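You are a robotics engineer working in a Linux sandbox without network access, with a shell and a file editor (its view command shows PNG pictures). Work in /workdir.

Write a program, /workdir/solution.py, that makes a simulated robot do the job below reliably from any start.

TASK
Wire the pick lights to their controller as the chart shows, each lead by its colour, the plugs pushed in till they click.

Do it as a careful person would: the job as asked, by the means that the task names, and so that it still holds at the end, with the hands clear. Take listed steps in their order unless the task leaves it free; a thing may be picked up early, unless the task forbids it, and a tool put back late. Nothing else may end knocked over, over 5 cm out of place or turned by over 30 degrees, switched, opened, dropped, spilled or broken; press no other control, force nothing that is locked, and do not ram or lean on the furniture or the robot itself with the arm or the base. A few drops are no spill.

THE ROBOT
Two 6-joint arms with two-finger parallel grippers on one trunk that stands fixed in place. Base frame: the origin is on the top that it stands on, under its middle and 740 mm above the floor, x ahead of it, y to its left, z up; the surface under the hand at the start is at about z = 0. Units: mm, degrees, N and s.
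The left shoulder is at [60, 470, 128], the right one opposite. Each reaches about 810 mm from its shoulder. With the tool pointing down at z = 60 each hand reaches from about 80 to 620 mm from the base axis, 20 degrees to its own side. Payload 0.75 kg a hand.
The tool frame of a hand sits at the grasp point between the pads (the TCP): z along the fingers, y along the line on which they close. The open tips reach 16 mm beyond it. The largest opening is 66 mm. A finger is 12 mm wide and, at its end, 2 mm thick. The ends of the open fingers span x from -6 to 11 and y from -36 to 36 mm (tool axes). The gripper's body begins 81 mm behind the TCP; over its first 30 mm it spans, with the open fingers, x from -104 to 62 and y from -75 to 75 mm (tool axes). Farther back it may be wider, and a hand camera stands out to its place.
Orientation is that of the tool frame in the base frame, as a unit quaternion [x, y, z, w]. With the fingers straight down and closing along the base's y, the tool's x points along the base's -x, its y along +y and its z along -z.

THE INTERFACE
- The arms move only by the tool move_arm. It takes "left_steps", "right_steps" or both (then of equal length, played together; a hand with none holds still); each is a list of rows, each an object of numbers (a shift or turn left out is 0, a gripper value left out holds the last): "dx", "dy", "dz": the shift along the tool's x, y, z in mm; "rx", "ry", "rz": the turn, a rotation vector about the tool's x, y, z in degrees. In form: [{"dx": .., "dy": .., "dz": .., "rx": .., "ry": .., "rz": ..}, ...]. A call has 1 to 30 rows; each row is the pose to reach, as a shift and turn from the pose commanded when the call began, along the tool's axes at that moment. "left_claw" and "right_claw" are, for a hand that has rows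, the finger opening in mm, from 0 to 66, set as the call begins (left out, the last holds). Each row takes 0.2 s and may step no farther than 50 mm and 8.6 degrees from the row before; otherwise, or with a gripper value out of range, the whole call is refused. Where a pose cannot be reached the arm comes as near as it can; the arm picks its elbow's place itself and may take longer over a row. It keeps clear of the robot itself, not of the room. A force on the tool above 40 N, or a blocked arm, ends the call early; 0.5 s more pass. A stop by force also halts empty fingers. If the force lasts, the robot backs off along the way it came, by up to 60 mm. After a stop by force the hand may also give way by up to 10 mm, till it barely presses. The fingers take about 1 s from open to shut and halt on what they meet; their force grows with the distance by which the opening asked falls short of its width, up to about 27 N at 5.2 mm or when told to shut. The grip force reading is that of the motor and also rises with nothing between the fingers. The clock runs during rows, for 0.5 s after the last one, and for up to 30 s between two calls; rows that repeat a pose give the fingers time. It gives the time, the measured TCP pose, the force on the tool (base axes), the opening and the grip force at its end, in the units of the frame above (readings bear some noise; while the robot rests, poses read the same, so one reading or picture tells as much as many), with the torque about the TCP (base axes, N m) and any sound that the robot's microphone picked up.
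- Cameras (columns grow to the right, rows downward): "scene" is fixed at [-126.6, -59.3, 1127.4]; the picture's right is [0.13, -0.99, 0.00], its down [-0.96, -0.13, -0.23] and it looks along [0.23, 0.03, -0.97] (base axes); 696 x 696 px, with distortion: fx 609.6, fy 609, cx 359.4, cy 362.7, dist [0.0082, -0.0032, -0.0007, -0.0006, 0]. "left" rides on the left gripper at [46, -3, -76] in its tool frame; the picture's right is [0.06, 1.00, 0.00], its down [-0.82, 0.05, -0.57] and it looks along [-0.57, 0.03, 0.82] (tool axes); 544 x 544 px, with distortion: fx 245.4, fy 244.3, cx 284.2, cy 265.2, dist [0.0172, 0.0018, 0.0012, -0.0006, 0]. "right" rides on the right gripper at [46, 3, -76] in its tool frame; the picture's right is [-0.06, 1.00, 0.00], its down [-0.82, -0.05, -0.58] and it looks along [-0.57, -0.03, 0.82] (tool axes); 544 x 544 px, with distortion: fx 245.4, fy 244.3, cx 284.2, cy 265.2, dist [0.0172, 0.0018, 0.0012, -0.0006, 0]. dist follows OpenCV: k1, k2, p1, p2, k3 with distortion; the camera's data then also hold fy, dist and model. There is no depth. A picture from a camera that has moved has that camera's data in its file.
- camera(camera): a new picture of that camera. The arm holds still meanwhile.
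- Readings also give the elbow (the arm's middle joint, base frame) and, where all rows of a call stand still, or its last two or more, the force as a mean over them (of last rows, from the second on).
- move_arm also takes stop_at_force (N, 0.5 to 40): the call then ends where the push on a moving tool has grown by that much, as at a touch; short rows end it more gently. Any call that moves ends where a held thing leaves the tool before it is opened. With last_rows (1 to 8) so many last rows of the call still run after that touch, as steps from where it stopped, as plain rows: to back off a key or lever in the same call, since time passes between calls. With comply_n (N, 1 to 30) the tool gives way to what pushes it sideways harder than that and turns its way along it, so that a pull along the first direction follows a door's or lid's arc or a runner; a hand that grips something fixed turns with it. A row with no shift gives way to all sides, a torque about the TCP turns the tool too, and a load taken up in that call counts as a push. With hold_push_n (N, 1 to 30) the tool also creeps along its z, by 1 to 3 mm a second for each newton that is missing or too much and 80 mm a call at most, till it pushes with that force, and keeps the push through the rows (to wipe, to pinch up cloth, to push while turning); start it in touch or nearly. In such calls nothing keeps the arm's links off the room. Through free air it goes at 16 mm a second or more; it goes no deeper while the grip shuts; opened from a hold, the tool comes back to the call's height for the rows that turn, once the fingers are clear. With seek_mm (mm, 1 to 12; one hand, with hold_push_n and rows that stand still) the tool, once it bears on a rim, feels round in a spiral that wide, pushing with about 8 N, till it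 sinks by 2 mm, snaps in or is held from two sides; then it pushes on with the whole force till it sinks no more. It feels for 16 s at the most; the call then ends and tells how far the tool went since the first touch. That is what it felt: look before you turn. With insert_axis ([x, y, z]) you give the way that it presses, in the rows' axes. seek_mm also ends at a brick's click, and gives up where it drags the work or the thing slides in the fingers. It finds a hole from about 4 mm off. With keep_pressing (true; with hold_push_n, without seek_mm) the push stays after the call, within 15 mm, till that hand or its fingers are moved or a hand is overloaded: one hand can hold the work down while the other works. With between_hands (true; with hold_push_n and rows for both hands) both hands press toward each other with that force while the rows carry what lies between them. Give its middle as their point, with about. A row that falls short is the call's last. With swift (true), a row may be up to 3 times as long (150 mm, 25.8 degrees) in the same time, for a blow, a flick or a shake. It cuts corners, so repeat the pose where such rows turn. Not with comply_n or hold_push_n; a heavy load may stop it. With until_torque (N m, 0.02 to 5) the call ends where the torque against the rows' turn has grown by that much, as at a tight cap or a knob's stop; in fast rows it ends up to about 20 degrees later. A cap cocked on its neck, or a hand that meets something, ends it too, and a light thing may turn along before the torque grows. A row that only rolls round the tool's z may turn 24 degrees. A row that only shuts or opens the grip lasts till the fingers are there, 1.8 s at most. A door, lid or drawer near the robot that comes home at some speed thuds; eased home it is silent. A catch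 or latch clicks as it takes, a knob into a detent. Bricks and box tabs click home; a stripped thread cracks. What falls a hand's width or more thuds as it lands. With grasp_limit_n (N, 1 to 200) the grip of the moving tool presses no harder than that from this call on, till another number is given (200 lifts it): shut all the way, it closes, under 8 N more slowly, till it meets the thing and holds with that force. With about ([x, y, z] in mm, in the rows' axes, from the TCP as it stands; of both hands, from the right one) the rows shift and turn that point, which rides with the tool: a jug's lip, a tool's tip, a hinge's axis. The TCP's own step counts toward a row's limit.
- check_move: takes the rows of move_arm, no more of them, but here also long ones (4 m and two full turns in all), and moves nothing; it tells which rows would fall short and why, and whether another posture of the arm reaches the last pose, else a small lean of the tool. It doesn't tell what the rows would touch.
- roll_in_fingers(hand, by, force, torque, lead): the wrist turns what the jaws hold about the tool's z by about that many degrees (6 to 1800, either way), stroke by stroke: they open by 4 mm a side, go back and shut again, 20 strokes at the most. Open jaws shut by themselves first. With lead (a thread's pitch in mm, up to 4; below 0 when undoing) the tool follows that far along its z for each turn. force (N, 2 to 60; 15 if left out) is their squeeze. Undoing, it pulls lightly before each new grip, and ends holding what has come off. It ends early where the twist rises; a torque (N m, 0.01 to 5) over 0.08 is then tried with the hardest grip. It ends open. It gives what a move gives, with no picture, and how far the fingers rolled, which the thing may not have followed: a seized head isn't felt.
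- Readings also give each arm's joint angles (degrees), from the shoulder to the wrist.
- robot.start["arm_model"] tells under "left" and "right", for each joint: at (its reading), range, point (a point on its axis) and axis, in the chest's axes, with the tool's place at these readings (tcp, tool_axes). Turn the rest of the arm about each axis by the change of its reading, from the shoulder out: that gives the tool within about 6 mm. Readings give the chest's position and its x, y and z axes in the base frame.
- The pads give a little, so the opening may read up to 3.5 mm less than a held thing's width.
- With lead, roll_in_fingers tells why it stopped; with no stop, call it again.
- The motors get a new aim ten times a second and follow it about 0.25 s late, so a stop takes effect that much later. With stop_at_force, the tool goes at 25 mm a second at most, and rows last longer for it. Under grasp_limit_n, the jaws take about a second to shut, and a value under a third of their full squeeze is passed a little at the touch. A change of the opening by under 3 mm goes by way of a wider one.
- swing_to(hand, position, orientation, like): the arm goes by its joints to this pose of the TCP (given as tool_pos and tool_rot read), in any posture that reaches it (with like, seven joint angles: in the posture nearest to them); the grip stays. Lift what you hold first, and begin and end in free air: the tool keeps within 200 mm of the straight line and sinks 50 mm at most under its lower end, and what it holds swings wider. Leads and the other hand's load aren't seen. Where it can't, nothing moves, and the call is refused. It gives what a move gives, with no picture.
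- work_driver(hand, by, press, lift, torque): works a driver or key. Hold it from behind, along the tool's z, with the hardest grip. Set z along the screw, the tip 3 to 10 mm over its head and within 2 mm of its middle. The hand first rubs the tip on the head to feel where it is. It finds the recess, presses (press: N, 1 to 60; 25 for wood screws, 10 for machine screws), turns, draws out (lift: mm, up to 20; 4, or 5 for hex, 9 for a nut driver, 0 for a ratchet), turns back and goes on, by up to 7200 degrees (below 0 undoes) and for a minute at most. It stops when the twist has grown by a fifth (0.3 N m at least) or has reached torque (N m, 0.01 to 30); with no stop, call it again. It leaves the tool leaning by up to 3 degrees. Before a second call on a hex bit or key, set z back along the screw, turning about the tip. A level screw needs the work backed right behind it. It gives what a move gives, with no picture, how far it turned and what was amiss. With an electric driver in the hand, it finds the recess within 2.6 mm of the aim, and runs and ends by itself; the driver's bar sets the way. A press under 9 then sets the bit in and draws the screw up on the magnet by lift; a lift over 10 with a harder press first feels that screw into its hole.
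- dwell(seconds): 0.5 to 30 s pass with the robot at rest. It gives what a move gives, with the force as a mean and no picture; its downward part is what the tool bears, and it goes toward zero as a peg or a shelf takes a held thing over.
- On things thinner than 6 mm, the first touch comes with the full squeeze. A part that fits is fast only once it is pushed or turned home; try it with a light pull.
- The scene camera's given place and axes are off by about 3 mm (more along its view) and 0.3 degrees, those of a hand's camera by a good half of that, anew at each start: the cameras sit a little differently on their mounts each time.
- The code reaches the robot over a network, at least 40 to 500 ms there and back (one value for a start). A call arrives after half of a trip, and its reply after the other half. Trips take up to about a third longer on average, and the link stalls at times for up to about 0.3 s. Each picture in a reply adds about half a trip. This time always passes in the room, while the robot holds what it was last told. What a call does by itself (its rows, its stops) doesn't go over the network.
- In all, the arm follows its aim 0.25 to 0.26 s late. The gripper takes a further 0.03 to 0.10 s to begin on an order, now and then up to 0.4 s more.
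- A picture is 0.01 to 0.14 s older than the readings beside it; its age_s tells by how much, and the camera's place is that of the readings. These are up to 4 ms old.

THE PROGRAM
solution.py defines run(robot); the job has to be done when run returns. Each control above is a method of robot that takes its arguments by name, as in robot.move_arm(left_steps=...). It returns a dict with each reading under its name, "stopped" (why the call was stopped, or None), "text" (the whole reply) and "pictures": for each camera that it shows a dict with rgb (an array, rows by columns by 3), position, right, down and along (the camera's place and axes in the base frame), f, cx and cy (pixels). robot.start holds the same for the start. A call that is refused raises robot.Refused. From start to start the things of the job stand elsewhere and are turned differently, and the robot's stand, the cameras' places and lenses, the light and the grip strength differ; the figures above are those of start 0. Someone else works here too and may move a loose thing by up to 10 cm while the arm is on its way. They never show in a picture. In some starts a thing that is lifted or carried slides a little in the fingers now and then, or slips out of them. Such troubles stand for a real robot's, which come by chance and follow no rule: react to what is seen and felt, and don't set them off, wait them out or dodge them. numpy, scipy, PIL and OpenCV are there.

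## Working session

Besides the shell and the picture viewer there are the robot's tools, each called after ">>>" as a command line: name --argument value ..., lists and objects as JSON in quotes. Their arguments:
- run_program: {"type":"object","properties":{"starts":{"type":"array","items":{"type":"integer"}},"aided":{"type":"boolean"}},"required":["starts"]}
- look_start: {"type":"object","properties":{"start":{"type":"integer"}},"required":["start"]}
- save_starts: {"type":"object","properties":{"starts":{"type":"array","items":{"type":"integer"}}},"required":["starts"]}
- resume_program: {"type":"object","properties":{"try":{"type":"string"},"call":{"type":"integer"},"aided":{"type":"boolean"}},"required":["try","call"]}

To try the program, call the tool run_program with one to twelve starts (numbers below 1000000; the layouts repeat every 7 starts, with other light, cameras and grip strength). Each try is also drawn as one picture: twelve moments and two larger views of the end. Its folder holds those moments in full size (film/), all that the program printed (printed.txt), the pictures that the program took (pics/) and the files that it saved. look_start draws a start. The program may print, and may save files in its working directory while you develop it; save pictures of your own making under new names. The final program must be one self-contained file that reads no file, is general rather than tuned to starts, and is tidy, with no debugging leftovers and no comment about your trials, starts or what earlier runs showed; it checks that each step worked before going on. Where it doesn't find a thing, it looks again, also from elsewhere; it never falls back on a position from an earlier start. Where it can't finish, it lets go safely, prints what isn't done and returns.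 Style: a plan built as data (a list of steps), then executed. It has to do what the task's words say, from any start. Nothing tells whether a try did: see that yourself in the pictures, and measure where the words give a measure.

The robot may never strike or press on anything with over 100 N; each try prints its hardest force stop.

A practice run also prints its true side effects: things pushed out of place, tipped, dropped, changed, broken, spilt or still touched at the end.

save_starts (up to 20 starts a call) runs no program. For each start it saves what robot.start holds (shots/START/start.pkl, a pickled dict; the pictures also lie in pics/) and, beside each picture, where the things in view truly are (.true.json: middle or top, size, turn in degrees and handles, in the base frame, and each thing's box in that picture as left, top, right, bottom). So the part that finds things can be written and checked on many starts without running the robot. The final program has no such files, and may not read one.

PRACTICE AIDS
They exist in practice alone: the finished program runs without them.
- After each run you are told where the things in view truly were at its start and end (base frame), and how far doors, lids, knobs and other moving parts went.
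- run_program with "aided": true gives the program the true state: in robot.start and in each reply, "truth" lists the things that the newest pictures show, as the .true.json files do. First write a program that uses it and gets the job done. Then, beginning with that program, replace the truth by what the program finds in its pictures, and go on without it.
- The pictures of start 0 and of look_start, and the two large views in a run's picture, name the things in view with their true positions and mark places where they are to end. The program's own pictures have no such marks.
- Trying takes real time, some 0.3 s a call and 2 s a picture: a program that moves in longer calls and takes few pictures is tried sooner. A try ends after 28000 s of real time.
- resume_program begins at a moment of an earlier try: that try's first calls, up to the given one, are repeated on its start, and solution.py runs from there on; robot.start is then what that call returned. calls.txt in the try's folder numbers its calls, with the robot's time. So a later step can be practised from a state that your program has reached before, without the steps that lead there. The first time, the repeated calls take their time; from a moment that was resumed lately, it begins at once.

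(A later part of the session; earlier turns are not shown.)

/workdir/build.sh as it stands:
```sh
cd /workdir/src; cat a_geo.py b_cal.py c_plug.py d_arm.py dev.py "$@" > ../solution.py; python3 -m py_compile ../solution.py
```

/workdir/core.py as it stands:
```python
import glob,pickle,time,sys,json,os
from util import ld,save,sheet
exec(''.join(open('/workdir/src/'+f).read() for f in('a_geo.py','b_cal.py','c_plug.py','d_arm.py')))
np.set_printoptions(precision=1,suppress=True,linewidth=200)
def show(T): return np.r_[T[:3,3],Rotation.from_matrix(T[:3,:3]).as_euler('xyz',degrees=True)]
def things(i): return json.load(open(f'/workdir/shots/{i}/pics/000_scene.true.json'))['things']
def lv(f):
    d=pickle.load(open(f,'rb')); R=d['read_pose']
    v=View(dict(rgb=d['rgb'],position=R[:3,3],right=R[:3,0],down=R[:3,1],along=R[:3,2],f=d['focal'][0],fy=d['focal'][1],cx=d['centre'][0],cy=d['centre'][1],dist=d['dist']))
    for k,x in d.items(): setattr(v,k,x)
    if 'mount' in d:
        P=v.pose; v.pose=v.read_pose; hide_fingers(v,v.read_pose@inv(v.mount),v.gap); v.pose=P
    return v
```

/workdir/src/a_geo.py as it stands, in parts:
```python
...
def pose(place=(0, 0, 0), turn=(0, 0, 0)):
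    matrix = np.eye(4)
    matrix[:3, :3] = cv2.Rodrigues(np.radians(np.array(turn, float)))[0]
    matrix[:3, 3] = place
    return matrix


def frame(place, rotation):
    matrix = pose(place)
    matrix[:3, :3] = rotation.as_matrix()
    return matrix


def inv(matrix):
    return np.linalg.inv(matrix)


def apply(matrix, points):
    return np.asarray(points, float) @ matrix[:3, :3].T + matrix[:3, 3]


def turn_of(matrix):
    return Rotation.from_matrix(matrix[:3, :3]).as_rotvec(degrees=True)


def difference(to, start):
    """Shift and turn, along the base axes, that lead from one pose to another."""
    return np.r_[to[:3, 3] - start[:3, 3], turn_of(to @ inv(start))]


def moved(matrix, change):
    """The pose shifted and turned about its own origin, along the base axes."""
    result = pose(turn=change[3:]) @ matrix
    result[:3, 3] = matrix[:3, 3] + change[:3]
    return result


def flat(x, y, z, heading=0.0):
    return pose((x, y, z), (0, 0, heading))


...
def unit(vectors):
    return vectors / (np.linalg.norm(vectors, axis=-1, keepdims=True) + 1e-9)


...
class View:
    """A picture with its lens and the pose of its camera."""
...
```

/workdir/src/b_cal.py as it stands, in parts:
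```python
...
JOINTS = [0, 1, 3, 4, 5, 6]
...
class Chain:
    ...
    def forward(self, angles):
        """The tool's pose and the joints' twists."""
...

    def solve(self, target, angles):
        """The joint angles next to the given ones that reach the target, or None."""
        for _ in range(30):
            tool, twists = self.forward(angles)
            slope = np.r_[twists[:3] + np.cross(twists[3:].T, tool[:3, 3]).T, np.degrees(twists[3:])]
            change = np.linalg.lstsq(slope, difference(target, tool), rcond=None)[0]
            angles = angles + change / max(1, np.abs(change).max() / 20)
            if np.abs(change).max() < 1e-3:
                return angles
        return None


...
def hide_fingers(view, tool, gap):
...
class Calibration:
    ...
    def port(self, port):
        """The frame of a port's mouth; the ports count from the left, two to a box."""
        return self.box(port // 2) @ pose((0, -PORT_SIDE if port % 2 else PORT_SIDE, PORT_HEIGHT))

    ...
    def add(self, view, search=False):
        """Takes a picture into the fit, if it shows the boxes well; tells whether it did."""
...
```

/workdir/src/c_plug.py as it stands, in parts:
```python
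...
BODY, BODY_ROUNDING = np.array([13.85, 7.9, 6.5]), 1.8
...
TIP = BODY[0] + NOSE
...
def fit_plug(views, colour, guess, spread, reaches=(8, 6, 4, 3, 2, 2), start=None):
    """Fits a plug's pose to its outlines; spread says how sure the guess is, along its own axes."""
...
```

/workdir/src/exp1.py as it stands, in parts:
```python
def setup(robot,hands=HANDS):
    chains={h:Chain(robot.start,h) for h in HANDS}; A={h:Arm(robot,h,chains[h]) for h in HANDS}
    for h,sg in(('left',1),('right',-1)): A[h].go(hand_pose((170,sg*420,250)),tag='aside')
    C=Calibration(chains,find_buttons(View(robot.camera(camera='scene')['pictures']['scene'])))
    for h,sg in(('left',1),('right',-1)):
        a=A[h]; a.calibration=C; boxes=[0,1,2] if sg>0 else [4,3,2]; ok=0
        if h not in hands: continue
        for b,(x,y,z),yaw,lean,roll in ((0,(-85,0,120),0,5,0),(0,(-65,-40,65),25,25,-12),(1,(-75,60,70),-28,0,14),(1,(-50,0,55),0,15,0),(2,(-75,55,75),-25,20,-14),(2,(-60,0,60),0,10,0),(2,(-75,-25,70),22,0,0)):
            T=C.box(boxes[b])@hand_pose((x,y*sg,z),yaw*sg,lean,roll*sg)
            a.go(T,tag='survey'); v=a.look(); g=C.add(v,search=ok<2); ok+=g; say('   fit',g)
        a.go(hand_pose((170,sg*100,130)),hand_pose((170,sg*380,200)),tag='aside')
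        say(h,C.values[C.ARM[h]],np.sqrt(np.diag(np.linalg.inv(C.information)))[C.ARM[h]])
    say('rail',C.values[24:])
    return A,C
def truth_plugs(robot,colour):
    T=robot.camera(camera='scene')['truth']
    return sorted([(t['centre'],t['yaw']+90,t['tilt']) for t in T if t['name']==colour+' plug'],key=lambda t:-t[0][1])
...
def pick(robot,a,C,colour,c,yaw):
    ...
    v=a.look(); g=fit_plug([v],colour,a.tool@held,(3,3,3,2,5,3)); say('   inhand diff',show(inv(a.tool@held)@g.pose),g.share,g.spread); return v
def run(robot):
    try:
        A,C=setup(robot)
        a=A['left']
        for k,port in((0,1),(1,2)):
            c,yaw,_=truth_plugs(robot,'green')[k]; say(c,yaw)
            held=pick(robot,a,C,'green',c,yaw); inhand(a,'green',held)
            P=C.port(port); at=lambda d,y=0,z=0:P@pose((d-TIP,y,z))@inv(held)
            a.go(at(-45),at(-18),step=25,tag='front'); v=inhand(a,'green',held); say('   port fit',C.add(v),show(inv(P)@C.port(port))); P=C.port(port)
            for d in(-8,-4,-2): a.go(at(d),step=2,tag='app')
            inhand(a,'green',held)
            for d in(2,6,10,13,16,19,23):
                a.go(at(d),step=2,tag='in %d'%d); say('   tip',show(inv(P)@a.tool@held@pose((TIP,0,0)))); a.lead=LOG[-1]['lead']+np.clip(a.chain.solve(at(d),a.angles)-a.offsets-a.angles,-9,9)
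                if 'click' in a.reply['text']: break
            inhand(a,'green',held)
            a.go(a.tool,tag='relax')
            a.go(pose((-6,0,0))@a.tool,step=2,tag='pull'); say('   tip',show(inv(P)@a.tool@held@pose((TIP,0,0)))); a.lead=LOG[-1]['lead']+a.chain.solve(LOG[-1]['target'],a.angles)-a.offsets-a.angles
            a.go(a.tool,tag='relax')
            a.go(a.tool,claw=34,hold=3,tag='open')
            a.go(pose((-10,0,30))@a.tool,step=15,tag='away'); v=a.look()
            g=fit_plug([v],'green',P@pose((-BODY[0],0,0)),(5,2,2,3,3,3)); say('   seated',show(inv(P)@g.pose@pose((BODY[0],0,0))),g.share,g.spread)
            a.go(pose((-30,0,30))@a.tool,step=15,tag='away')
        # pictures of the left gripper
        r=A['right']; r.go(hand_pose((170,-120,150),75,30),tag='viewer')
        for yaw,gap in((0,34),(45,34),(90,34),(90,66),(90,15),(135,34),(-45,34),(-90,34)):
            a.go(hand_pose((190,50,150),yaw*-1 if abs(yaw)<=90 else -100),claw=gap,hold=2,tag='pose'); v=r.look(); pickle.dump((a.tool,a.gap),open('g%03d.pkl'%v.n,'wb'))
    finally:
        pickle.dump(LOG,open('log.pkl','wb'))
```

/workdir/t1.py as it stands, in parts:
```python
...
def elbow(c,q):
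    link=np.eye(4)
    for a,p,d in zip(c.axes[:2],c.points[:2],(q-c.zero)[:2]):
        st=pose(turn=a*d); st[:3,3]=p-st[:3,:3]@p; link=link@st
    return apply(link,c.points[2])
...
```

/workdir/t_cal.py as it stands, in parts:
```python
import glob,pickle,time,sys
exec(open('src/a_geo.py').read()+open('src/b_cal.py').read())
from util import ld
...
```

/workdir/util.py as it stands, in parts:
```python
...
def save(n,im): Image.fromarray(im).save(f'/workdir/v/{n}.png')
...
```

```bash
cd /workdir && python3 - <<'E'
s=open('src/b_cal.py').read()
s=s.replace('''    def solve(self, target, angles):''','''    def elbow(self, angles):
        place = self.points[2]
        for joint in (1, 0):
            place = self.points[joint] + apply(pose(turn=self.axes[joint] * (angles - self.zero)[joint]),
                                               place - self.points[joint])
        return place

    def solve(self, target, angles):''')
open('src/b_cal.py','w').write(s)
E
cat > src/d_arm.py <<'E'
# ---------------------------------------------------------------- moving an arm

# Friction holds each joint back by about this much from where it is told to go.
JOINT_LAG = np.array([0.2, 0.6, 0.47, 0.2, 0.25, 0.22])
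JOINT_STIFFNESS = np.array([1.05, 15, 12, 1.05, 2.1, 0.14])  # N m for each degree
ELBOW_ROOM = 65  # how far an elbow may swing out sideways beyond its shoulder
ROW_KEYS = ("dx", "dy", "dz", "rx", "ry", "rz")


class Trouble(Exception):
    """A step did not work."""


def hand_pose(place, heading=0.0, lean=0.0, roll=0.0):
    """The tool pointing down, its camera facing along the heading and its fingers leaning that way."""
    return flat(*place, heading) @ pose(turn=(roll, 0, 0)) @ pose(turn=(0, 180 - lean, 0))


class Arm:
    """Moves one arm in true poses, making up for its joint offsets and its friction."""

    def __init__(self, robot, hand, chain):
        self.robot, self.hand, self.chain = robot, hand, chain
        self.side = 1 if hand == "left" else -1
        self.calibration = None
        self.read(robot.start)
        self.lead = np.zeros(6)  # the commanded joint angles less the ones that are read

    def read(self, reply):
        value = lambda name: np.array(reply[f"{self.hand}_{name}"], float)
        self.reading = frame(value("tool_pos"), Rotation.from_quat(value("tool_rot")))
        self.angles = self.chain.solve(self.reading, value("joint angles")[JOINTS])
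        self.force, self.gap = value("wrist_force"), float(value("finger_gap"))
        self.reply = reply

    @property
    def offsets(self):
        return self.calibration.offsets(self.hand) if self.calibration else np.zeros(6)

    @property
    def tool(self):
        return self.chain.forward(self.angles + self.offsets)[0]

    def cramped(self, angles):
        return self.side * (self.chain.elbow(angles) - self.chain.points[0])[1] > ELBOW_ROOM

    def posture(self, target, angles):
        """Joint angles for the target, the tool leaning away from the shoulder where the elbow needs that."""
        axis = unit(np.cross((0, 0, 1), target[:3, 3] - self.chain.points[0]))
        for tilt in range(40):
            angles = self.chain.solve(moved(target, np.r_[0, 0, 0, tilt * axis]), angles)
            if angles is None:
                break
            if not self.cramped(angles):
                return angles
        raise Trouble(f"the {self.hand} arm cannot reach {target[:3, 3].round()}")

    def go(self, *targets, step=30.0, claw=None, hold=0, tag=''):
        """Moves in straight lines through the given poses."""
        here, angles, offsets = self.tool, self.angles, self.offsets
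        turned, lead, commands = angles, self.lead, []
        for target in targets:
            change = difference(target, here)
            count = int(np.ceil(max(1e-3, np.linalg.norm(change[:3]) / step, np.linalg.norm(change[3:]) / 7)))
            for i in range(1, count + 1):
                angles = self.posture(moved(here, change * i / count), angles + offsets) - offsets
                moving = np.abs(angles - turned) > 0.04
                lead = np.where(moving, np.sign(angles - turned) * JOINT_LAG, lead)
                turned = np.where(moving, angles, turned)
                commands.append(angles + lead)
            here = target
        began = self.angles
        self.send(commands + commands[-1:] * hold, claw)
        travel = np.abs(self.angles - began)
        if np.abs(self.lead - lead).max() < 3 and np.linalg.norm(self.tool[:3, 3] - here[:3, 3]) < 12:
            self.lead = np.where(travel > 5, lead, np.where(travel > 0.12, (self.lead + lead) / 2, self.lead))
        note(self, tag, here)

    def press(self, target, point, force, rows=6, tag=''):
        """Goes toward the target with the joints' springs wound up so as to push with this force at this point."""
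        angles = self.chain.solve(target, self.angles + self.offsets) - self.offsets
        torques = np.degrees(self.chain.forward(angles + self.offsets)[1].T @ np.r_[force, np.cross(point, force)]) / 1000
        friction = np.where(np.abs(angles - self.angles) > 0.04, np.sign(angles - self.angles), 0) * JOINT_LAG
        start, end = self.angles + self.lead, angles + friction + torques / JOINT_STIFFNESS
        self.send([start + (end - start) * i / rows for i in range(1, rows + 1)], None)
        note(self, tag, target)

    def send(self, commands, claw):
        """Plays joint commands as rows, in as few calls as the limits allow."""
        start, steps = self.angles + self.lead, []
        for before, after in zip([start] + commands, commands):
            change = difference(self.chain.forward(after)[0], self.chain.forward(before)[0])
            count = int(max(np.linalg.norm(change[:3]) / 45, np.linalg.norm(change[3:]) / 8)) + 1
            steps += [before + (after - before) * i / count for i in range(1, count + 1)]
        for first in range(0, len(steps), 30):
            origin = inv(self.chain.forward(start)[0])
            rows = [origin @ self.chain.forward(angles)[0] for angles in steps[first:first + 30]]
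            call = {self.hand + "_steps": [dict(zip(ROW_KEYS, map(float, np.r_[row[:3, 3], turn_of(row)]))) for row in rows]}
            if claw is not None:
                call[self.hand + "_claw"] = float(claw)
            self.read(self.robot.move_arm(**call))
            start = steps[first + len(rows) - 1]
            self.lead = start - self.angles
            if self.reply["stopped"]:
                self.lead = np.zeros(6)
                break

    def look(self):
        view = View(self.robot.camera(camera=self.hand)["pictures"][self.hand])
        view.hand, view.angles, view.gap = self.hand, self.angles, self.gap
        view.mount = inv(self.reading) @ view.read_pose
        hide_fingers(view, self.reading, self.gap)
        if self.calibration:
            self.calibration.place(view)
        keep(view)
        return view


E
cat > src/dev.py <<'E'
import pickle, time
np.set_printoptions(precision=1,suppress=True,linewidth=200)
OUT=open('log.txt','w'); LOG=[]; NV=[0]
def say(*a): print(*a,file=OUT,flush=True)
def note(s,tag,target):
    r=s.reply
    extra=[l for l in r['text'].split('\n') if not l.startswith(('left_','right_','chest','time_s','left joints','right joints','hardest','stops so'))]
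    LOG.append(dict(hand=s.hand,tag=tag,target=target,tool=s.tool,lead=s.lead,angles=s.angles,reply={k:v for k,v in r.items() if k not in('pictures','truth')}))
    say('%.0f'%r['time_s'],s.hand,tag,'to',target[:3,3],'err',difference(s.tool,target),'F',s.force,'gap',s.gap,*[e[:400] for e in extra])
def keep(v):
    pickle.dump({k:getattr(v,k) for k in('rgb','pose','read_pose','focal','centre','dist','hand','angles','gap','mount','tool') if hasattr(v,k)},open('v%03d.pkl'%NV[0],'wb')); v.n=NV[0]; say('   view',NV[0]); NV[0]+=1
def show(T): return np.r_[T[:3,3],Rotation.from_matrix(T[:3,:3]).as_euler('xyz',degrees=True)]
E
python3 - <<'E'
s=open('/workdir/src/exp1.py').read()
s=s[:s.index('def run(robot)')].replace('(170,sg*420,250)','(230,sg*420,230)').replace('hand_pose((170,sg*380,200))','hand_pose((230,sg*420,200))').replace("((0,(-85,0,120),0,5,0),(0,(-65,-40,65),25,25,-12)","((0,(-70,-30,125),0,0,0),(0,(-60,-55,65),25,25,12)")
open('/workdir/src/exp0.py','w').write(s)
E
cat > src/exp2.py <<'E'
def rehold(a,colour,held):
    v=a.look(); g=fit_plug([v],colour,a.tool@held,(3,3,3,2,5,3)); say('   inhand diff',show(inv(a.tool@held)@g.pose),g.share); return inv(a.tool)@g.pose,v
def run(robot):
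    try:
        A,C=setup(robot)
        for h,colour,k,port,test in(('left','green',1,4,True),('right','yellow',1,8,True),('right','yellow',0,7,False)):
            a=A[h]; c,yaw,_=truth_plugs(robot,colour)[k]; say(c,yaw)
            if k==0: c,yaw,_=min(truth_plugs(robot,colour),key=lambda t:t[0][2])
            held=pick(robot,a,C,colour,c,yaw)
            P=C.port(port); at=lambda d,y=0,z=0:P@pose((d-TIP,y,z))@inv(held)
            tip=lambda:show(inv(P)@a.tool@held@pose((TIP,0,0)))
            a.go(at(-45),at(-18),step=25,tag='front'); held,v=rehold(a,colour,held); say('   port fit',C.add(v)); P=C.port(port)
            def line(y,z):
                a.go(at(-6,y,z),step=4,tag='app'); a.go(at(-3,y,z),step=2,tag='app')
            if test:
                for y,z in((0,0),(1.5,0),(3,0),(-1.5,0),(-3,0),(0,1.5),(0,3),(0,-1.5),(0,-3)):
                    line(y,z); t0=tip(); a.press(at(4,y,z),P[:3,3],P[:3,0]*3,tag='probe'); say('   PROBE',y,z,'from',t0[:3],'to',tip())
                    t=tip(); a.press(at(-6,t[1],t[2]),P[:3,3],P[:3,0]*0,tag='back')
                    if tip()[0]>-2: a.press(at(-6,t[1],t[2]),P[:3,3],P[:3,0]*-5,tag='back2')
                    a.go(at(-10),step=3,tag='out')
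                held,v=rehold(a,colour,held)
            line(0,0); a.press(at(5),P[:3,3],P[:3,0]*3,tag='enter'); say('   tip',tip())
            for F in(6,10,14,18,22,26):
                t=tip(); a.press(at(13,t[1],t[2]),P[:3,3],P[:3,0]*F,rows=4,tag='push %d'%F); say('   tip',tip())
                if 'snap' in a.reply['text']: break
            rehold(a,colour,held)
            a.press(a.tool,P[:3,3],np.zeros(3),tag='relax'); say('   tip',tip())
            a.go(a.tool,claw=30,hold=3,tag='open')
            a.go(pose((-10,0,30))@a.tool,step=15,tag='away'); v=a.look()
            g=fit_plug([v],colour,P@pose((-BODY[0],0,0)),(5,2,2,3,3,3)); say('   seated',show(inv(P)@g.pose@pose((BODY[0],0,0))),g.share,g.spread)
            a.go(pose((-30,0,40))@a.tool,step=15,tag='away')
            if h=='left': a.go(hand_pose((170,200,150)),hand_pose((230,420,200)))
    finally:
        pickle.dump(LOG,open('log.pkl','wb'))
E
sh build.sh exp0.py exp2.py
```

```text
(no output)
```

>>> run_program --starts '[0,2]' --aided true

```text
start 0: the program ran to its end; ended at 307 s after 201 calls; force stops 0; side effects: none; picture: runs/008_start0/film.png
truly, at the start (base frame, mm): red lead middle [108.0, -5.0, 3.0]; red plug middle [208.0, -21.0, 7.0], turned -125.0 degrees; red plug middle [156.0, -95.0, 7.0], turned -125.0 degrees; green lead middle [88.0, 129.0, 3.0]; green plug middle [196.0, 131.0, 7.0], turned -125.0 degrees; green plug middle [145.0, 57.0, 7.0], turned -125.0 degrees; blue lead middle [-29.0, 234.0, 3.0]; blue plug middle [69.0, 261.0, 7.0], turned -101.0 degrees; blue plug middle [51.0, 173.0, 7.0], turned -101.0 degrees; yellow lead middle [-12.0, -167.0, 3.0]; yellow plug middle [89.0, -150.0, 7.0], turned -106.0 degrees; yellow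 plug middle [63.0, -236.0, 7.0], turned -106.0 degrees; clip box middle [180.0, 600.0, 9.0], turned -95.0 degrees; wiring chart middle [434.0, -16.0, 131.0], turned -87.0 degrees; soap box middle [50.0, 600.0, 9.0], turned -86.0 degrees
truly, at the end (base frame, mm): red lead middle [108.0, -5.0, 3.0]; red plug middle [209.0, -21.0, 7.0], turned -125.0 degrees; red plug middle [156.0, -95.0, 7.0], turned -125.0 degrees; green lead middle [127.0, 33.0, 13.0]; green plug middle [196.0, 126.0, 7.0], turned -75.0 degrees; green plug middle [222.0, -4.0, 34.0], turned -90.0 degrees; blue lead middle [-29.0, 234.0, 3.0]; blue plug middle [69.0, 261.0, 7.0], turned -101.0 degrees; blue plug middle [51.0, 172.0, 7.0], turned -102.0 degrees; yellow lead middle [126.0, -285.0, 10.0]; yellow plug middle [210.0, -222.0, 10.0], turned -86.0 degrees; yellow plug middle [221.0, -335.0, 33.0], turned -89.0 degrees; clip box middle [180.0, 600.0, 9.0], turned -95.0 degrees; soap box middle [50.0, 600.0, 9.0], turned -86.0 degrees; wiring chart middle [434.0, -16.0, 131.0], turned -87.0 degrees; teal mailer right inner wall middle [88.0, 706.0, 2.0], turned to 0.0 degrees (shut 90.0, open 0.0)
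truly, parts that move: teal mailer right inner wall turns from 90 (shut) to 0 (open) degrees: 0 at the start, 0 to 0 on the way, 0 at the end; teal mailer right lid wing turns from 90 (shut) to 0 (open) degrees: 0 at the start, 0 to 0 on the way, 0 at the end

start 2: the program ran to its end; ended at 261 s after 198 calls; force stops 3, the hardest at 40 N; side effects: none; picture: runs/008_start2/film.png
truly, at the start (base frame, mm): red lead middle [35.0, -101.0, 3.0]; red plug middle [113.0, -36.0, 7.0], turned -77.0 degrees; red plug middle [134.0, -124.0, 7.0], turned -77.0 degrees; green lead middle [96.0, 133.0, 3.0]; green plug middle [197.0, 148.0, 7.0], turned -108.0 degrees; green plug middle [170.0, 62.0, 7.0], turned -108.0 degrees; blue lead middle [84.0, 243.0, 3.0]; blue plug middle [176.0, 286.0, 7.0], turned -91.0 degrees; blue plug middle [175.0, 196.0, 7.0], turned -91.0 degrees; yellow lead middle [40.0, -272.0, 3.0]; yellow plug middle [133.0, -231.0, 7.0], turned -93.0 degrees; yellow plug middle [130.0, -321.0, 7.0], turned -93.0 degrees; wiring chart middle [483.0, -22.0, 131.0], turned -96.0 degrees
truly, at the end (base frame, mm): red lead middle [35.0, -101.0, 3.0]; red plug middle [113.0, -36.0, 7.0], turned -77.0 degrees; red plug middle [134.0, -124.0, 7.0], turned -77.0 degrees; green lead middle [125.0, 53.0, 12.0]; green plug middle [197.0, 144.0, 7.0], turned -68.0 degrees; green plug middle [223.0, -4.0, 34.0], turned -90.0 degrees; blue lead middle [84.0, 243.0, 3.0]; blue plug middle [176.0, 286.0, 7.0], turned -91.0 degrees; blue plug middle [175.0, 196.0, 7.0], turned -91.0 degrees; yellow lead middle [126.0, -270.0, 12.0]; yellow plug middle [222.0, -226.0, 34.0], turned -91.0 degrees; yellow plug middle [208.0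, -334.0, 7.0], turned -99.0 degrees; clip box middle [180.0, 600.0, 9.0], turned -95.0 degrees; soap box middle [50.0, 600.0, 9.0], turned -86.0 degrees; wiring chart middle [483.0, -22.0, 131.0], turned -96.0 degrees; teal mailer right inner wall middle [88.0, 706.0, 2.0], turned to 0.0 degrees (shut 90.0, open 0.0)
truly, parts that move: teal mailer right inner wall turns from 90 (shut) to 0 (open) degrees: 0 at the start, 0 to 0 on the way, 0 at the end; teal mailer right wall top turns from 90 (shut) to 0 (open) degrees: 0 at the start, 0 to 0 on the way, 0 at the end
```

```bash
cd /workdir && grep -v "^   view\|survey\| app \| out \|fit True" runs/008_start0/log.txt | cut -c1-200 | sed 's/to \[[^]]*\] err/err/'
```

```text
2 left aside err [-1.2 -0.4 -0.  -0.  -0.5 -0.1] F [ 1.9 -0.4  1.9] gap 65.9
4 right aside err [-0.2 -0.   1.5  0.2 -0.3 -0.2] F [3.2 1.2 1.1] gap 66.0
   fit False
   fit False
   fit False
   fit False
   fit False
29 left aside err [-1.8  3.1 -3.9 -1.1 -0.2 -0.2] F [ 0.5 -0.9 -3.2] gap 65.9
left [-0.   2.8 -6.2  4.4  3.6 -2.1  1.5 -0.5 -3.8 -0.2 -0.1 -0.1] [0.7 0.4 0.5 0.4 0.5 0.8 1.6 1.6 1.5 0.3 0.3 0.3]
51 right aside err [-2.2 -0.5 -2.2  1.3  0.4  0. ] F [ 0.4 -1.  -3. ] gap 66.0
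right [ 0.9  0.4  0.5 -4.2  0.2 -0.5 -1.4 -0.9 -1.3 -0.4 -0.2 -0.1] [0.2 0.1 0.2 0.1 0.2 0.3 0.5 0.6 0.5 0.1 0.2 0.3]
rail [ 234.7  -34.8   -1.8   -0.3  326.   170.3    0.  -175.6 -330.5]
[145.0, 57.0, 7.0] -35.0
56 left hover err [ 6.6 -2.2  0.1  0.1 -0.4  0.3] F [-1.  -1.2  3. ] gap 33.8
   table [140.5  49.7   5.7   0.8  -1.7 -32. ] 0.6785714285714286 [0.4 0.1 0.6 0.8 1.4 0.3]
58 left near err [ 0.4 -1.6  0.8 -0.4  0.1 -0.2] F [-0.2  4.8  1.6] gap 33.8
   table [138.8  51.6   9.4  -2.4   3.  -33.9] 0.5625 [0.2 0.  0.2 0.4 0.8 0.1]
60 left down err [ 0.3 -1.3  3.8  0.1 -0.4 -0.3] F [-0.6 -0.4 13. ] gap 34.4
62 left grip err [ 2.4  2.5 -0.1  0.  -0.3  0. ] F [-0.1  5.9 13.8] gap 14.8
   gripped [141.8  53.3   9.8  -1.4   2.  -35.8] 0.5714285714285714 [0.2 0.1 0.2 0.6 0.6 0.2]
   held [   0.4    0.5   12.4  177.6  -17.4 -178.3]
   free [141.2  53.8  10.8  -0.9   2.5 -35.5] 0.625 [0.3 0.1 0.3 0.8 0.9 0.2]
64 left lift err [-4.3  0.  -2.8  0.   0.4  0.3] F [ 0.3  0.1 -4.2] gap 14.7
66 left front err [ 2.2 -1.  -1.1  0.1  0.1  0.3] F [-1.3  5.4  1.1] gap 14.7
   inhand diff [-0.6 -0.3  0.9 -0.2  0.9  0.4] 0.6964285714285714
72 left probe err [-4.3 -1.   0.3  0.3  0.1 -0.4] F [-7.9  8.7  0.2] gap 14.7
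   PROBE 0 0 from [-3.2  0.7  0.3] to [-0.3 -1.2  0.3  0.3  0.1 -0.4]
74 left back err [-2.1  1.5 -2.8  0.1 -0.1  0.4] F [ 1.4 -7.1 -1.4] gap 14.7
80 left probe err [-2.6  0.9  0.7  0.3  0.1  0.3] F [-5.4  4.   4.9] gap 14.7
   PROBE 1.5 0 from [-3.   1.1 -1.1] to [1.4 2.5 0.7 0.3 0.1 0.3]
82 left back err [ 0.5  0.3 -1.4  0.2 -0.1  0.1] F [ 1.1 -8.8 -2.8] gap 14.7
87 left probe err [-0.8  0.4  0.   0.1 -0.  -0.3] F [-4.3  5.  -2.3] gap 14.7
   PROBE 3 0 from [-2.8  4.9 -2.5] to [ 3.2  3.3  0.1  0.1 -0.  -0.3]
89 left back err [-0.6  0.9 -1.5  0.3  0.1  0.3] F [ 1.9 -8.4 -3.1] gap 14.7
95 left probe err [-4.4  1.2 -1.5  0.6  0.2 -0.4] F [-7.   9.4 -1.9] gap 14.7
   PROBE -1.5 0 from [-3.  -0.5 -1.8] to [-0.5 -0.4 -1.6  0.6  0.2 -0.4]
97 left back err [-0.8  1.4 -3.8  0.3 -0.1 -0.1] F [ 1.5 -8.3 -1.9] gap 14.7
103 left probe err [-4.5 -2.5  2.4 -0.6 -0.  -0.3] F [-5.6  4.7  1. ] gap 14.7
   PROBE -3 0 from [-2.6 -4.6  3.5] to [-0.5 -5.9  2.4 -0.6 -0.  -0.3]
105 left back err [-2.1 -0.4  1.  -0.4 -0.1  0.3] F [-0.9  5.6 -0.5] gap 14.7
111 left probe err [-4.3  0.3  1.2 -0.   0.1 -0.1] F [-6.6  3.9  1.6] gap 14.7
   PROBE 0 1.5 from [-4.1  0.5  2.1] to [-0.3  0.2  2.6 -0.   0.1 -0.1]
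113 left back err [ 0.2  0.3 -0.3  0.3  0.  -0.1] F [ 1.1 -5.8 -2.7] gap 14.7
119 left probe err [-4.3 -1.6  0.9 -0.3  0.2 -0.9] F [-6.5  4.1  0.4] gap 14.7
   PROBE 0 3 from [-2.3 -1.6  4.1] to [-0.3 -2.1  3.8 -0.3  0.2 -0.9]
121 left back err [ 0.3  0.1  1.6 -0.1 -0.1 -0. ] F [-1.5  4.3  0.6] gap 14.7
127 left probe err [-4.3 -3.   2.1 -0.6 -0.  -0.7] F [-6.3  6.9  0.9] gap 14.7
   PROBE 0 -1.5 from [-2.7 -0.9  0.9] to [-0.3 -3.5  0.6 -0.6 -0.  -0.7]
129 left back err [-1.5 -0.4  1.4 -0.2  0.1  0.2] F [-0.9  7.  -0.6] gap 14.7
135 left probe err [-4.3 -1.3  2.6 -0.2  0.2 -0.4] F [-5.1  0.6  1.8] gap 14.7
   PROBE 0 -3 from [-3.1 -2.2  0.3] to [-0.3 -1.6 -0.5 -0.2  0.2 -0.4]
137 left back err [-0.6  0.7  2.   0.2  0.1  0.2] F [-0.9  6.5 -0.5] gap 14.7
   inhand diff [-0.1 -3.3 -1.3  0.5 -2.2  0.7] 0.7678571428571429
143 left enter err [-4.  -0.6  1.5 -0.2  0.5 -0. ] F [-6.5 10.4 -0.6] gap 14.7
   tip [ 0.9 -0.7  1.3 -0.2  0.5 -0. ]
145 left push 6 err [-6.   0.4 -0.6  0.3  0.5 -0.1] F [-10.9   9.3  -3.9] gap 14.7
   tip [ 6.9 -0.3  0.4  0.3  0.5 -0.1]
146 left push 10 err [-0.4 -0.1  0.1 -0.   0.3  0.1] F [-11.4  -3.2   3.7] gap 14.7 heard: snap
   tip [12.5 -0.4  0.4 -0.   0.3  0.1]
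   inhand diff [-0.2 -0.8  0.  -0.6 -0.6 -0.5] 0.625
149 left relax err [0.  0.5 0.4 0.1 0.6 0. ] F [ 0.4  6.8 -8.5] gap 14.7
   tip [12.4  0.2  0.5  0.1  0.8  0.1]
151 left open err [ 0.4  0.  -0.  -0.  -0.1  0.1] F [ 0.3 -2.  -0.4] gap 29.8
153 left away err [-0.6 -1.6  0.5 -0.1  0.1 -0.4] F [-0.5 -0.8 -2.9] gap 29.8
   seated [-0.6  0.3  0.3 -0.4  0.   0.2] 0.7678571428571429 [0.4 0.1 0.5 1.  1.4 0.3]
155 left away err [ 0.5 -0.   0.9 -0.1  0.1 -0.2] F [ 0.9 -1.1 -3.5] gap 29.8
159 left  err [-3.2  1.6 -0.3 -1.3 -0.1  0.3] F [ 0.   0.4 -2.7] gap 29.8
[63.0, -236.0, 7.0] -16.0
163 right hover err [ 1.3 -1.3 -1.3 -0.4 -0.6  0.1] F [0.4 0.5 2. ] gap 33.7
   table [  62.3 -239.1    6.2   -0.1   -0.4  -17.3] 0.7857142857142857 [0.2 0.1 0.3 0.8 1.3 0.2]
165 right near err [ 1.6  0.6  0.9  0.1  0.  -0. ] F [-0.5  0.7  2.5] gap 33.7
   table [  61.7 -238.9    6.5   -0.3   -0.6  -17.2] 0.7589285714285714 [0.2 0.  0.2 0.6 0.9 0.2]
167 right down err [ 0.6  1.4  0.2  0.1  0.1 -0.1] F [0.3 0.4 3.2] gap 33.7
169 right grip err [ 0.1 -0.3 -0.4 -0.2  0.   0.2] F [0.  1.6 6.1] gap 14.8
   gripped [  62.7 -237.2    6.5   -0.3   -0.8  -16.7] 0.5 [0.2 0.1 0.2 0.6 0.7 0.2]
   held [  0.    0.7  12.1 179.9 -14.1 179.6]
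   free [  62.8 -237.2    6.4   -0.2   -1.1  -16.8] 0.5 [0.3 0.1 0.3 0.7 1.  0.2]
171 right lift err [-0.5  1.3  2.6  0.3  0.1  0.1] F [ 0.  -0.3 -4.6] gap 14.8
174 right front err [-2.4 -0.6 -2.4 -1.6  2.6 -0.3] F [1.2 3.7 0.6] gap 14.8
   inhand diff [ 0.2 -0.3  0.  -0.4  1.4  0. ] 0.6785714285714286
179 right probe err [-0.7  0.1  0.3  0.1  0.1  0.2] F [-1.2  3.6 -0.9] gap 14.8
   PROBE 0 0 from [-3.6  1.5 -0.9] to [3.3 0.2 0.2 0.1 0.1 0.2]
181 right back err [ 0.2  0.3  1.4  0.2 -0.2 -0.1] F [ 3.1  4.5 -1.5] gap 14.8
187 right probe err [-0.6 -0.4 -1.3 -0.   0.4 -0.4] F [-6.8 -4.4  5.9] gap 14.8
   PROBE 1.5 0 from [-2.8  3.   1.4] to [ 3.3  0.9 -1.5 -0.   0.4 -0.4]
189 right back err [ 0.5  0.4 -0.6  0.1 -0.2  0.1] F [ 3.1  3.7 -1.3] gap 14.8
195 right probe err [-0.4 -1.8 -1.5 -0.4  0.5 -0.8] F [-8.2 -6.1  3.7] gap 14.8
   PROBE 3 0 from [-3.2  2.7  0.6] to [ 3.6  0.7 -1.7 -0.4  0.5 -0.8]
197 right back err [-0.3  0.1  1.2  0.1 -0.4  0.1] F [ 3.6  4.4 -1.8] gap 14.8
202 right probe err [-3.7 -0.5 -1.5 -0.5  0.6  0.2] F [-12.3  -3.5   2.5] gap 14.8
   PROBE -1.5 0 from [-2.6 -0.6 -0.1] to [ 0.2 -2.  -1.8 -0.5  0.6  0.2]
204 right back err [ 0.  -1.2  1.3 -0.3 -0.4  0.1] F [ 1.6  1.2 -2.3] gap 14.8
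210 right probe err [-3.8 -0.6 -2.7 -0.6  0.8 -0.2] F [-13.2  -4.4   1.9] gap 14.8
   PROBE -3 0 from [-3.3 -3.5  0.5] to [ 0.  -3.9 -3.1 -0.6  0.8 -0.2]
212 right back err [ 0.4  1.3  0.4  0.3 -0.1 -0.1] F [ 1.3  2.4 -1.2] gap 14.8
218 right probe err [-0.1  0.2 -1.4 -0.3  0.5  0.3] F [-5.7 -2.  -1.7] gap 14.8
   PROBE 0 1.5 from [-4.2 -0.2  0.3] to [ 3.8  0.3 -0.2 -0.3  0.5  0.3]
220 right back err [ 0.7 -0.8  0.8  0.2 -0.4  0. ] F [ 3.6  3.4 -1.2] gap 14.8
226 right probe err [-0.3  0.3 -1.8 -0.4  0.5 -0.2] F [-5.5 -2.7 -3.9] gap 14.8
   PROBE 0 3 from [-2.2  0.5  3.6] to [ 3.6  0.1  1.  -0.5  0.4 -0.2]
228 right back err [ 0.5  0.6  1.4  0.1 -0.4  0.1] F [ 3.3  3.3 -0.3] gap 14.8
234 right probe err [-2.4  0.4 -0.3 -0.1  0.2 -0.1] F [-13.   -4.4   8.6] gap 14.8
   PROBE 0 -1.5 from [-2.8  0.5  0.1] to [ 1.5  0.3 -1.9 -0.1  0.2 -0.1]
236 right back err [ 0.2 -0.2  0.7 -0.  -0.1  0.2] F [ 2.5  3.7 -1.4] gap 14.8
242 right probe err [-2.8  0.8 -1.1  0.1  0.7 -0.1] F [-12.6  -4.8   5.9] gap 14.8
   PROBE 0 -3 from [-2.1  2.3 -0.9] to [ 1.   0.7 -4.5  0.1  0.7 -0.1]
244 right back err [ 0.3 -0.3  0.7  0.3 -0.1 -0.2] F [ 3.4  3.  -1.5] gap 14.8
   inhand diff [-1.8 -0.4  2.  -0.3  2.4 -0.8] 0.5
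250 right enter err [ 0.2  0.2 -0.1 -0.1  0.1 -0.3] F [-9.6 -5.4  7.8] gap 14.8
   tip [ 5.2  0.  -0.2 -0.1  0.1 -0.3]
252 right push 6 err [-5.4  0.1 -2.1 -0.1  0.8  0.3] F [-19.2  -5.    8.7] gap 14.8
   tip [ 7.5  0.2 -2.6 -0.2  0.8  0.3]
253 right push 10 err [-3.9  0.2 -1.6 -0.3  0.9 -0.2] F [-24.7  -7.5  14.3] gap 14.8
   tip [ 8.9  0.2 -4.7 -0.3  0.9 -0.2]
255 right push 14 err [-3.2  0.6 -0.8  0.   0.3 -0.5] F [-25.4  -3.6  24.6] gap 14.9
   tip [ 9.8  0.5 -5.7  0.   0.3 -0.5]
257 right push 18 err [-1.  -0.3 -0.6 -0.1  0.1 -0.1] F [-27.7  -4.6  15.8] gap 14.9
   tip [12.   0.1 -6.4 -0.1  0.1 -0.1]
258 right push 22 err [ 0.4 -0.3  0.1 -0.1 -0.2  0.2] F [-21.6   2.3  12.1] gap 14.8
   tip [13.4 -0.1 -6.2 -0.1 -0.2  0.2]
260 right push 26 err [ 1.3 -0.1 -0.  -0.3 -0.5  0.7] F [-21.5   0.8  -0.8] gap 14.9
   tip [14.4  0.1 -6.  -0.3 -0.5  0.7]
   inhand diff [-3.6  0.3  2.2 -0.2 -8.3  1. ] 0.5535714285714286
262 right relax err [ 0.4  0.   0.3  0.1 -0.1 -0.3] F [0.3 0.8 0.9] gap 14.9
   tip [14.8 -0.  -5.6 -0.2 -0.7  0.3]
264 right open err [-0.3  0.  -0.1 -0.1  0.3  0.4] F [ 1.6  1.4 -1.6] gap 30.3
266 right away err [ 0.4  0.9  1.3 -3.8  4.2 -0.2] F [ 1.1  0.5 -4.4] gap 30.3
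   seated [-2.2 -0.1 -1.  -0.3  1.3  1.1] 0.8571428571428571 [0.3 0.1 0.4 0.8 1.1 0.2]
268 right away err [-0.6  0.9 -1.2 -9.8  8.8  0. ] F [-1.9 -3.6 -0.8] gap 30.3
[96.0, -156.0, 7.0] 66.0
272 right hover err [-0.2 -3.5 -1.7 -0.5 -0.   0. ] F [0.5 1.3 2.8] gap 33.9
   table [  96.2 -160.2    5.7   -1.    -0.3   65. ] 0.7321428571428571 [0.3 0.1 0.3 0.8 1.3 0.2]
274 right near err [ 2.6 -0.7 -1.3 -0.4 -0.3  0.2] F [1.1 1.3 2.8] gap 33.9
   table [  95.8 -160.9    6.6   -0.5   -0.9   64.8] 0.7589285714285714 [0.2 0.  0.2 0.6 0.8 0.2]
276 right down err [ 0.9 -0.2 -0.6 -0.2 -0.1  0.3] F [-0.2 -1.7  6.6] gap 33.8
278 right grip err [-3.   1.2 -0.1  0.4  0.2  0.2] F [-1.8  0.4  7.8] gap 14.9
   gripped [  93.7 -160.3    6.6   -0.3   -1.4   64. ] 0.6071428571428571 [0.2 0.1 0.2 0.6 0.7 0.2]
   held [   0.4   -0.2   11.7  179.1  -13.7 -178.6]
   free [  93.8 -160.1    6.3   -0.7   -2.6   63.9] 0.6785714285714286 [0.2 0.1 0.3 0.7 0.9 0.2]
280 right lift err [ 0.5  0.8  1.1  0.1 -0.1  0.1] F [ 0.   0.7 -3.8] gap 14.9
284 right front err [-0.7 -1.  -1.9  0.   0.4 -0.6] F [-2.  -3.4  0. ] gap 14.8
   inhand diff [-0.1  0.9  0.5 -0.3  1.9  0.4] 0.6071428571428571
   port fit False
289 right enter err [-5.4  0.8 -1.2 -0.   0.3  0. ] F [-9.6 -4.4  2. ] gap 14.8
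   tip [-0.5  0.8 -1.4 -0.1  0.3  0. ]
291 right push 6 err [-13.1   1.4  -3.3  -0.7   0.9   0.9] F [-22.6  -7.2   4.3] gap 14.8
   tip [-0.3  2.4 -5.2 -0.7  0.9  0.9]
292 right push 10 err [-12.3   1.   -3.1  -0.6   1.1   0.7] F [-25.7  -6.1   4. ] gap 14.9
   tip [ 0.5  3.5 -8.8 -0.6  1.1  0.7]
294 right push 14 err [-10.6   0.6  -2.6  -0.6   1.    0.5] F [-25.6  -5.    3.3] gap 14.9
   tip [  2.1   4.2 -12.   -0.6   1.    0.5]
296 right push 18 err [-8.3  1.  -2.8 -0.5  0.8  0.1] F [-27.3  -2.3   0.7] gap 15.0
   tip [  4.5   5.  -15.2  -0.5   0.8   0.1]
297 right push 22 err [-5.   0.1 -2.4 -0.4  0.4  0.9] F [-26.2   0.9  -0.3] gap 14.8
   tip [  7.9   5.4 -17.8  -0.4   0.4   0.9]
299 right push 26 err [-2.9 -0.7 -0.2 -0.3  0.2  0.9] F [-33.   -3.4  10.8] gap 14.9
   tip [ 10.1   5.1 -18.1  -0.3   0.2   0.9]
   inhand diff [-3.4  0.3 -0.7  1.4 -2.8  1. ] 0.5
302 right relax err [-0.5  0.9  0.6 -0.  -0.1  0.1] F [-0.8  0.5  0.4] gap 14.8
   tip [  9.6   6.1 -17.4  -0.3   0.1   1. ]
303 right open err [-0.1 -0.1  0.   0.  -0.   0. ] F [ 0.6  0.5 -1.6] gap 30.0
305 right away err [-1.  -1.3  0.1 -0.  -0.1  0.4] F [ 1.1  0.9 -5.6] gap 30.0
   seated [-1.3  3.7 -0.6 -0.2  0.1 -3. ] 0.125 [2.1 0.3 1.8 2.4 3.  0.7]
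307 right away err [ 0.3 -0.4  0.1 -0.3 -0.1 -0.3] F [ 0.8  0.4 -3.5] gap 30.0
```

```bash
cd /workdir && grep "PROBE\|fit F\|push\|enter\|tip\|stopp\|seated\|inhand\|^left\|^right\|^rail\|leant" runs/008_start2/log.txt | cut -c1-330 | sed 's/to \[[^]]*\] err/err/'; python3 -c "
from core import *
ims=[lv('runs/008_start0/v%03d.pkl'%i).rgb[::-1,::-1] for i in (0,1,2,7,8,9)]
save('s',np.vstack([np.hstack(ims[:3]),np.hstack(ims[3:])]))"; grep -n "fit\|survey" runs/008_start0/log.txt | head -14 | cut -c1-100
```

```text
left [-0.4 -0.4 -0.1  1.8  0.8 -1.4 -0.   1.7 -1.8  0.1 -0.   0. ] [0.6 0.1 0.2 0.1 0.2 0.3 0.5 0.5 0.5 0.1 0.2 0.3]
right [ 0.1  0.1  0.1  0.5  0.3 -0.4  0.4 -0.2 -1.4 -0.1 -0.  -0. ] [0.1 0.1 0.1 0.1 0.2 0.3 0.4 0.5 0.4 0.1 0.2 0.3]
rail [ 233.2  -31.4   -0.4    0.2  330.2  169.9   -0.  -170.1 -330.2]
   inhand diff [-0.6 -0.4  0.8 -0.4  2.6  0.6] 0.7678571428571429
   PROBE 0 0 from [-4.   0.1  0.7] to [ 4.  -0.5  0.6  0.   0.1  0.1]
   PROBE 1.5 0 from [-2.9  2.7 -1.5] to [ 2.1  0.2  0.6 -0.1  0.2 -0.6]
   PROBE 3 0 from [-2.5  2.8 -0.2] to [ 0.4  2.2  2.7 -0.2  0.2 -0.3]
   PROBE -1.5 0 from [-2.5 -1.4  1.8] to [ 3.9 -0.5  0.4 -0.1 -0.   0.1]
   PROBE -3 0 from [-2.5 -3.2  1.6] to [ 0.2 -2.3  0.1  0.   0.2 -0. ]
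   PROBE 0 1.5 from [-1.8 -0.7  4.6] to [ 0.2 -1.4  4.  -0.5 -0.  -0.1]
   PROBE 0 3 from [-2.4  0.6  1.2] to [ 1.2  0.5  3.1  0.2  0.2 -0.5]
   PROBE 0 -1.5 from [-2.7 -1.9  0.9] to [ 3.9 -0.   0.4 -0.1  0.1 -0.2]
   PROBE 0 -3 from [-2.1  0.4 -0.5] to [ 1.9 -0.8 -1.  -0.3 -0.  -0.1]
   inhand diff [ 0.3  0.4 -0.2 -0.6 -1.3 -0. ] 0.8214285714285714
124 left enter err [-0.2 -0.   0.2 -0.  -0.1  0. ] F [-5.7  9.3  0.2] gap 15.0
   tip [ 4.8 -0.   0.2 -0.  -0.1  0. ]
126 left push 6 err [-4.6  0.5  0.2  0.1  0.1 -0.3] F [-10.    7.3   0.6] gap 15.0
   tip [ 8.4  0.3  0.4  0.1  0.1 -0.3]
128 left push 10 err [-3.7  0.   0.1  0.1  0.3 -0.4] F [-14.8   8.4   0.6] gap 15.0
   tip [ 9.3  0.2  0.3  0.1  0.3 -0.4]
129 left push 14 err [ 0.5  0.7  0.2 -0.2  0.2  0.2] F [-18.9   8.    0.7] gap 15.0 heard: snap
   tip [13.5  0.9  0.5 -0.2  0.2  0.2]
   inhand diff [-0.  -0.7  0.1 -1.2  1.9 -0.8] 0.6607142857142857
   tip [13.6  0.5  0.2 -0.2  0.2  0.2]
   seated [ 0.9  0.  -1.   0.7  1.  -0. ] 0.875 [0.3 0.1 0.4 0.9 1.3 0.2]
   inhand diff [0.4 0.1 0.3 0.9 2.7 0.4] 0.6607142857142857
   PROBE 0 0 from [-3.6 -1.1 -1.4] to [ 3.2  1.1 -0.7  0.3  0.2 -0.5]
   PROBE 1.5 0 from [-3.2  2.3  0.5] to [ 4.2  1.5  0.7 -0.1  0.  -0.6]
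   PROBE 3 0 from [-1.8  6.5  2.7] to [ 0.3  5.3 -1.5 -0.1  0.6  0.8]
   PROBE -1.5 0 from [-3.6 -1.8 -1.8] to [ 0.5 -1.1 -1.3 -0.   0.7 -0.2]
   PROBE -3 0 from [-2.7 -2.7 -1. ] to [ 0.2 -1.8 -0.1  0.4  0.3  0.3]
   PROBE 0 1.5 from [-3.3 -2.  -0.1] to [ 0.3 -1.3 -0.2 -0.4  0.7 -0.5]
   PROBE 0 3 from [-3.   0.1  2.9] to [ 3.9  0.9  2.  -0.2  0.2  0.3]
   PROBE 0 -1.5 from [-2.4  0.2 -0.3] to [ 0.8 -0.1 -3.2 -0.1  0.5 -0.1]
   PROBE 0 -3 from [-3.   0.3 -3.8] to [ 0.6  0.6 -4.4 -0.4  0.4  0.3]
   inhand diff [-1.3 -0.6  0.5 -1.3  4.7 -0. ] 0.6428571428571429
219 right enter err [-5.5 -2.1 -3.2  0.   1.  -0.2] F [-9.9  3.   0.8] gap 15.0
   tip [-0.8 -2.2 -3.7  0.   1.  -0.2]
221 right push 6 err [-11.9   0.9  -5.6  -0.6   1.7   0.8] F [-30.4  -3.6   5.6] gap 15.0
   tip [  0.6  -1.  -10.3  -0.6   1.7   0.8]
222 right push 10 err [-8.6  0.4 -4.8 -0.2  1.8 -0.3] F [-27.9  -1.9   4.4] gap 15.0
   tip [  3.8  -0.8 -16.   -0.2   1.8  -0.3]
224 right push 14 err [-6.5 -0.2 -3.2 -0.2  1.1  0.4] F [-23.5   1.1   8.3] gap 15.0
   tip [  6.2  -0.8 -19.8  -0.2   1.1   0.4]
225 right push 18 err [-5.2  0.  -0.5 -0.2  1.   0.2] F [-3.1  0.3  5.8] gap 15.0 stopped in row 4 (right hand): the force on the tool passed its limit at 40 N (the readings are from after the stop); the commanded pose is now the measured one
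   tip [  7.5  -0.7 -20.8  -0.2   1.    0.2]
227 right push 22 err [-4.1  0.4 -0.1 -0.1  0.6 -0.2] F [0.3 0.4 2. ] gap 14.9 stopped in row 4 (right hand): the force on the tool passed its limit at 40 N (the readings are from after the stop); the commanded pose is now the measured one
   tip [  8.7  -0.4 -21.3  -0.1   0.6  -0.2]
228 right push 26 err [-3.5  0.4 -0.4 -0.1  0.7 -0. ] F [-1.8  0.   6.1] gap 15.0 stopped in row 4 (right hand): the force on the tool passed its limit at 40 N (the readings are from after the stop); the commanded pose is now the measured one
   tip [  9.2  -0.1 -22.   -0.1   0.7  -0. ]
   inhand diff [-4.8 -0.1  2.1  0.9 -4.3 -0.3] 0.4642857142857143
   tip [  9.2   0.1 -21.8  -0.    0.7  -0.1]
   seated [-1.3 -0.5 -0.5  0.1  0.1 -0.7] 0.125 [2.2 0.2 1.8 2.1 3.  0.7]
   inhand diff [ 0.6  0.2  0.5 -2.5  1.5 -0.8] 0.6607142857142857
251 right enter err [-3.3  0.3  0.1  0.2  0.1  0.1] F [-8.1 -5.1  3. ] gap 14.8
   tip [1.7 0.4 0.1 0.2 0.1 0.1]
253 right push 6 err [-10.5   1.3  -0.4  -0.1   0.6   0.2] F [-19.5  -8.1  11.5] gap 14.8
   tip [ 2.4  1.8 -0.6 -0.1  0.6  0.2]
254 right push 10 err [-0.1 -0.7  0.2  0.2 -0.   0.1] F [-17.   -6.2   8.4] gap 14.8 heard: snap
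   tip [12.9  1.3 -0.4  0.2 -0.   0.1]
   inhand diff [-0.8 -0.3  0.8 -1.4 -0.8 -1.8] 0.6785714285714286
   tip [12.9  1.2 -0.4  0.  -0.   0.2]
   seated [-1.   0.8  0.4  0.9  0.  -0.4] 0.8392857142857143 [0.4 0.1 0.6 0.7 1.6 0.2]
3:7 left survey to [170.9 266.8 125. ] err [ 1.   0.6  0.1  0.5 -0.2  0.3] F [-1.1  0.4  1.2] gap 65
5:   fit True
6:10 left survey to [167.8 233.9  63.5] err [ 3.6  0.9 -1.5  0.5 -0.5 -0.4] F [0.5 3.8 0.5] gap 65.9
8:   fit False
9:13 left survey to [153.2 189.2  68.5] err [ 1.1  0.9 -0.6  0.   0.3  0.3] F [-1.4  3.7 -0.3] gap 6
11:   fit False
12:16 left survey to [178.8 129.4  53.5] err [ 0.6  1.3 -0.9  0.2 -0.   0.1] F [-0.3  4.   1.5] gap 
14:   fit False
15:19 left survey to [154.9  13.9  73.5] err [-0.4  1.4  0.   0.5 -0.4  0.2] F [-0.4  4.5  1.1] gap 
17:   fit True
18:22 left survey to [182.7 -45.6  58.1] err [ 0.4 -1.7 -0.2 -0.1 -0.2 -0.6] F [-1.8  7.  -1.2] gap 
20:   fit False
21:24 left survey to [167.7 -70.6  68.1] err [-0.1 -0.5 -1.1  0.3  0.2  0.1] F [-1.6  9.8 -0.8] gap 
23:   fit False
```

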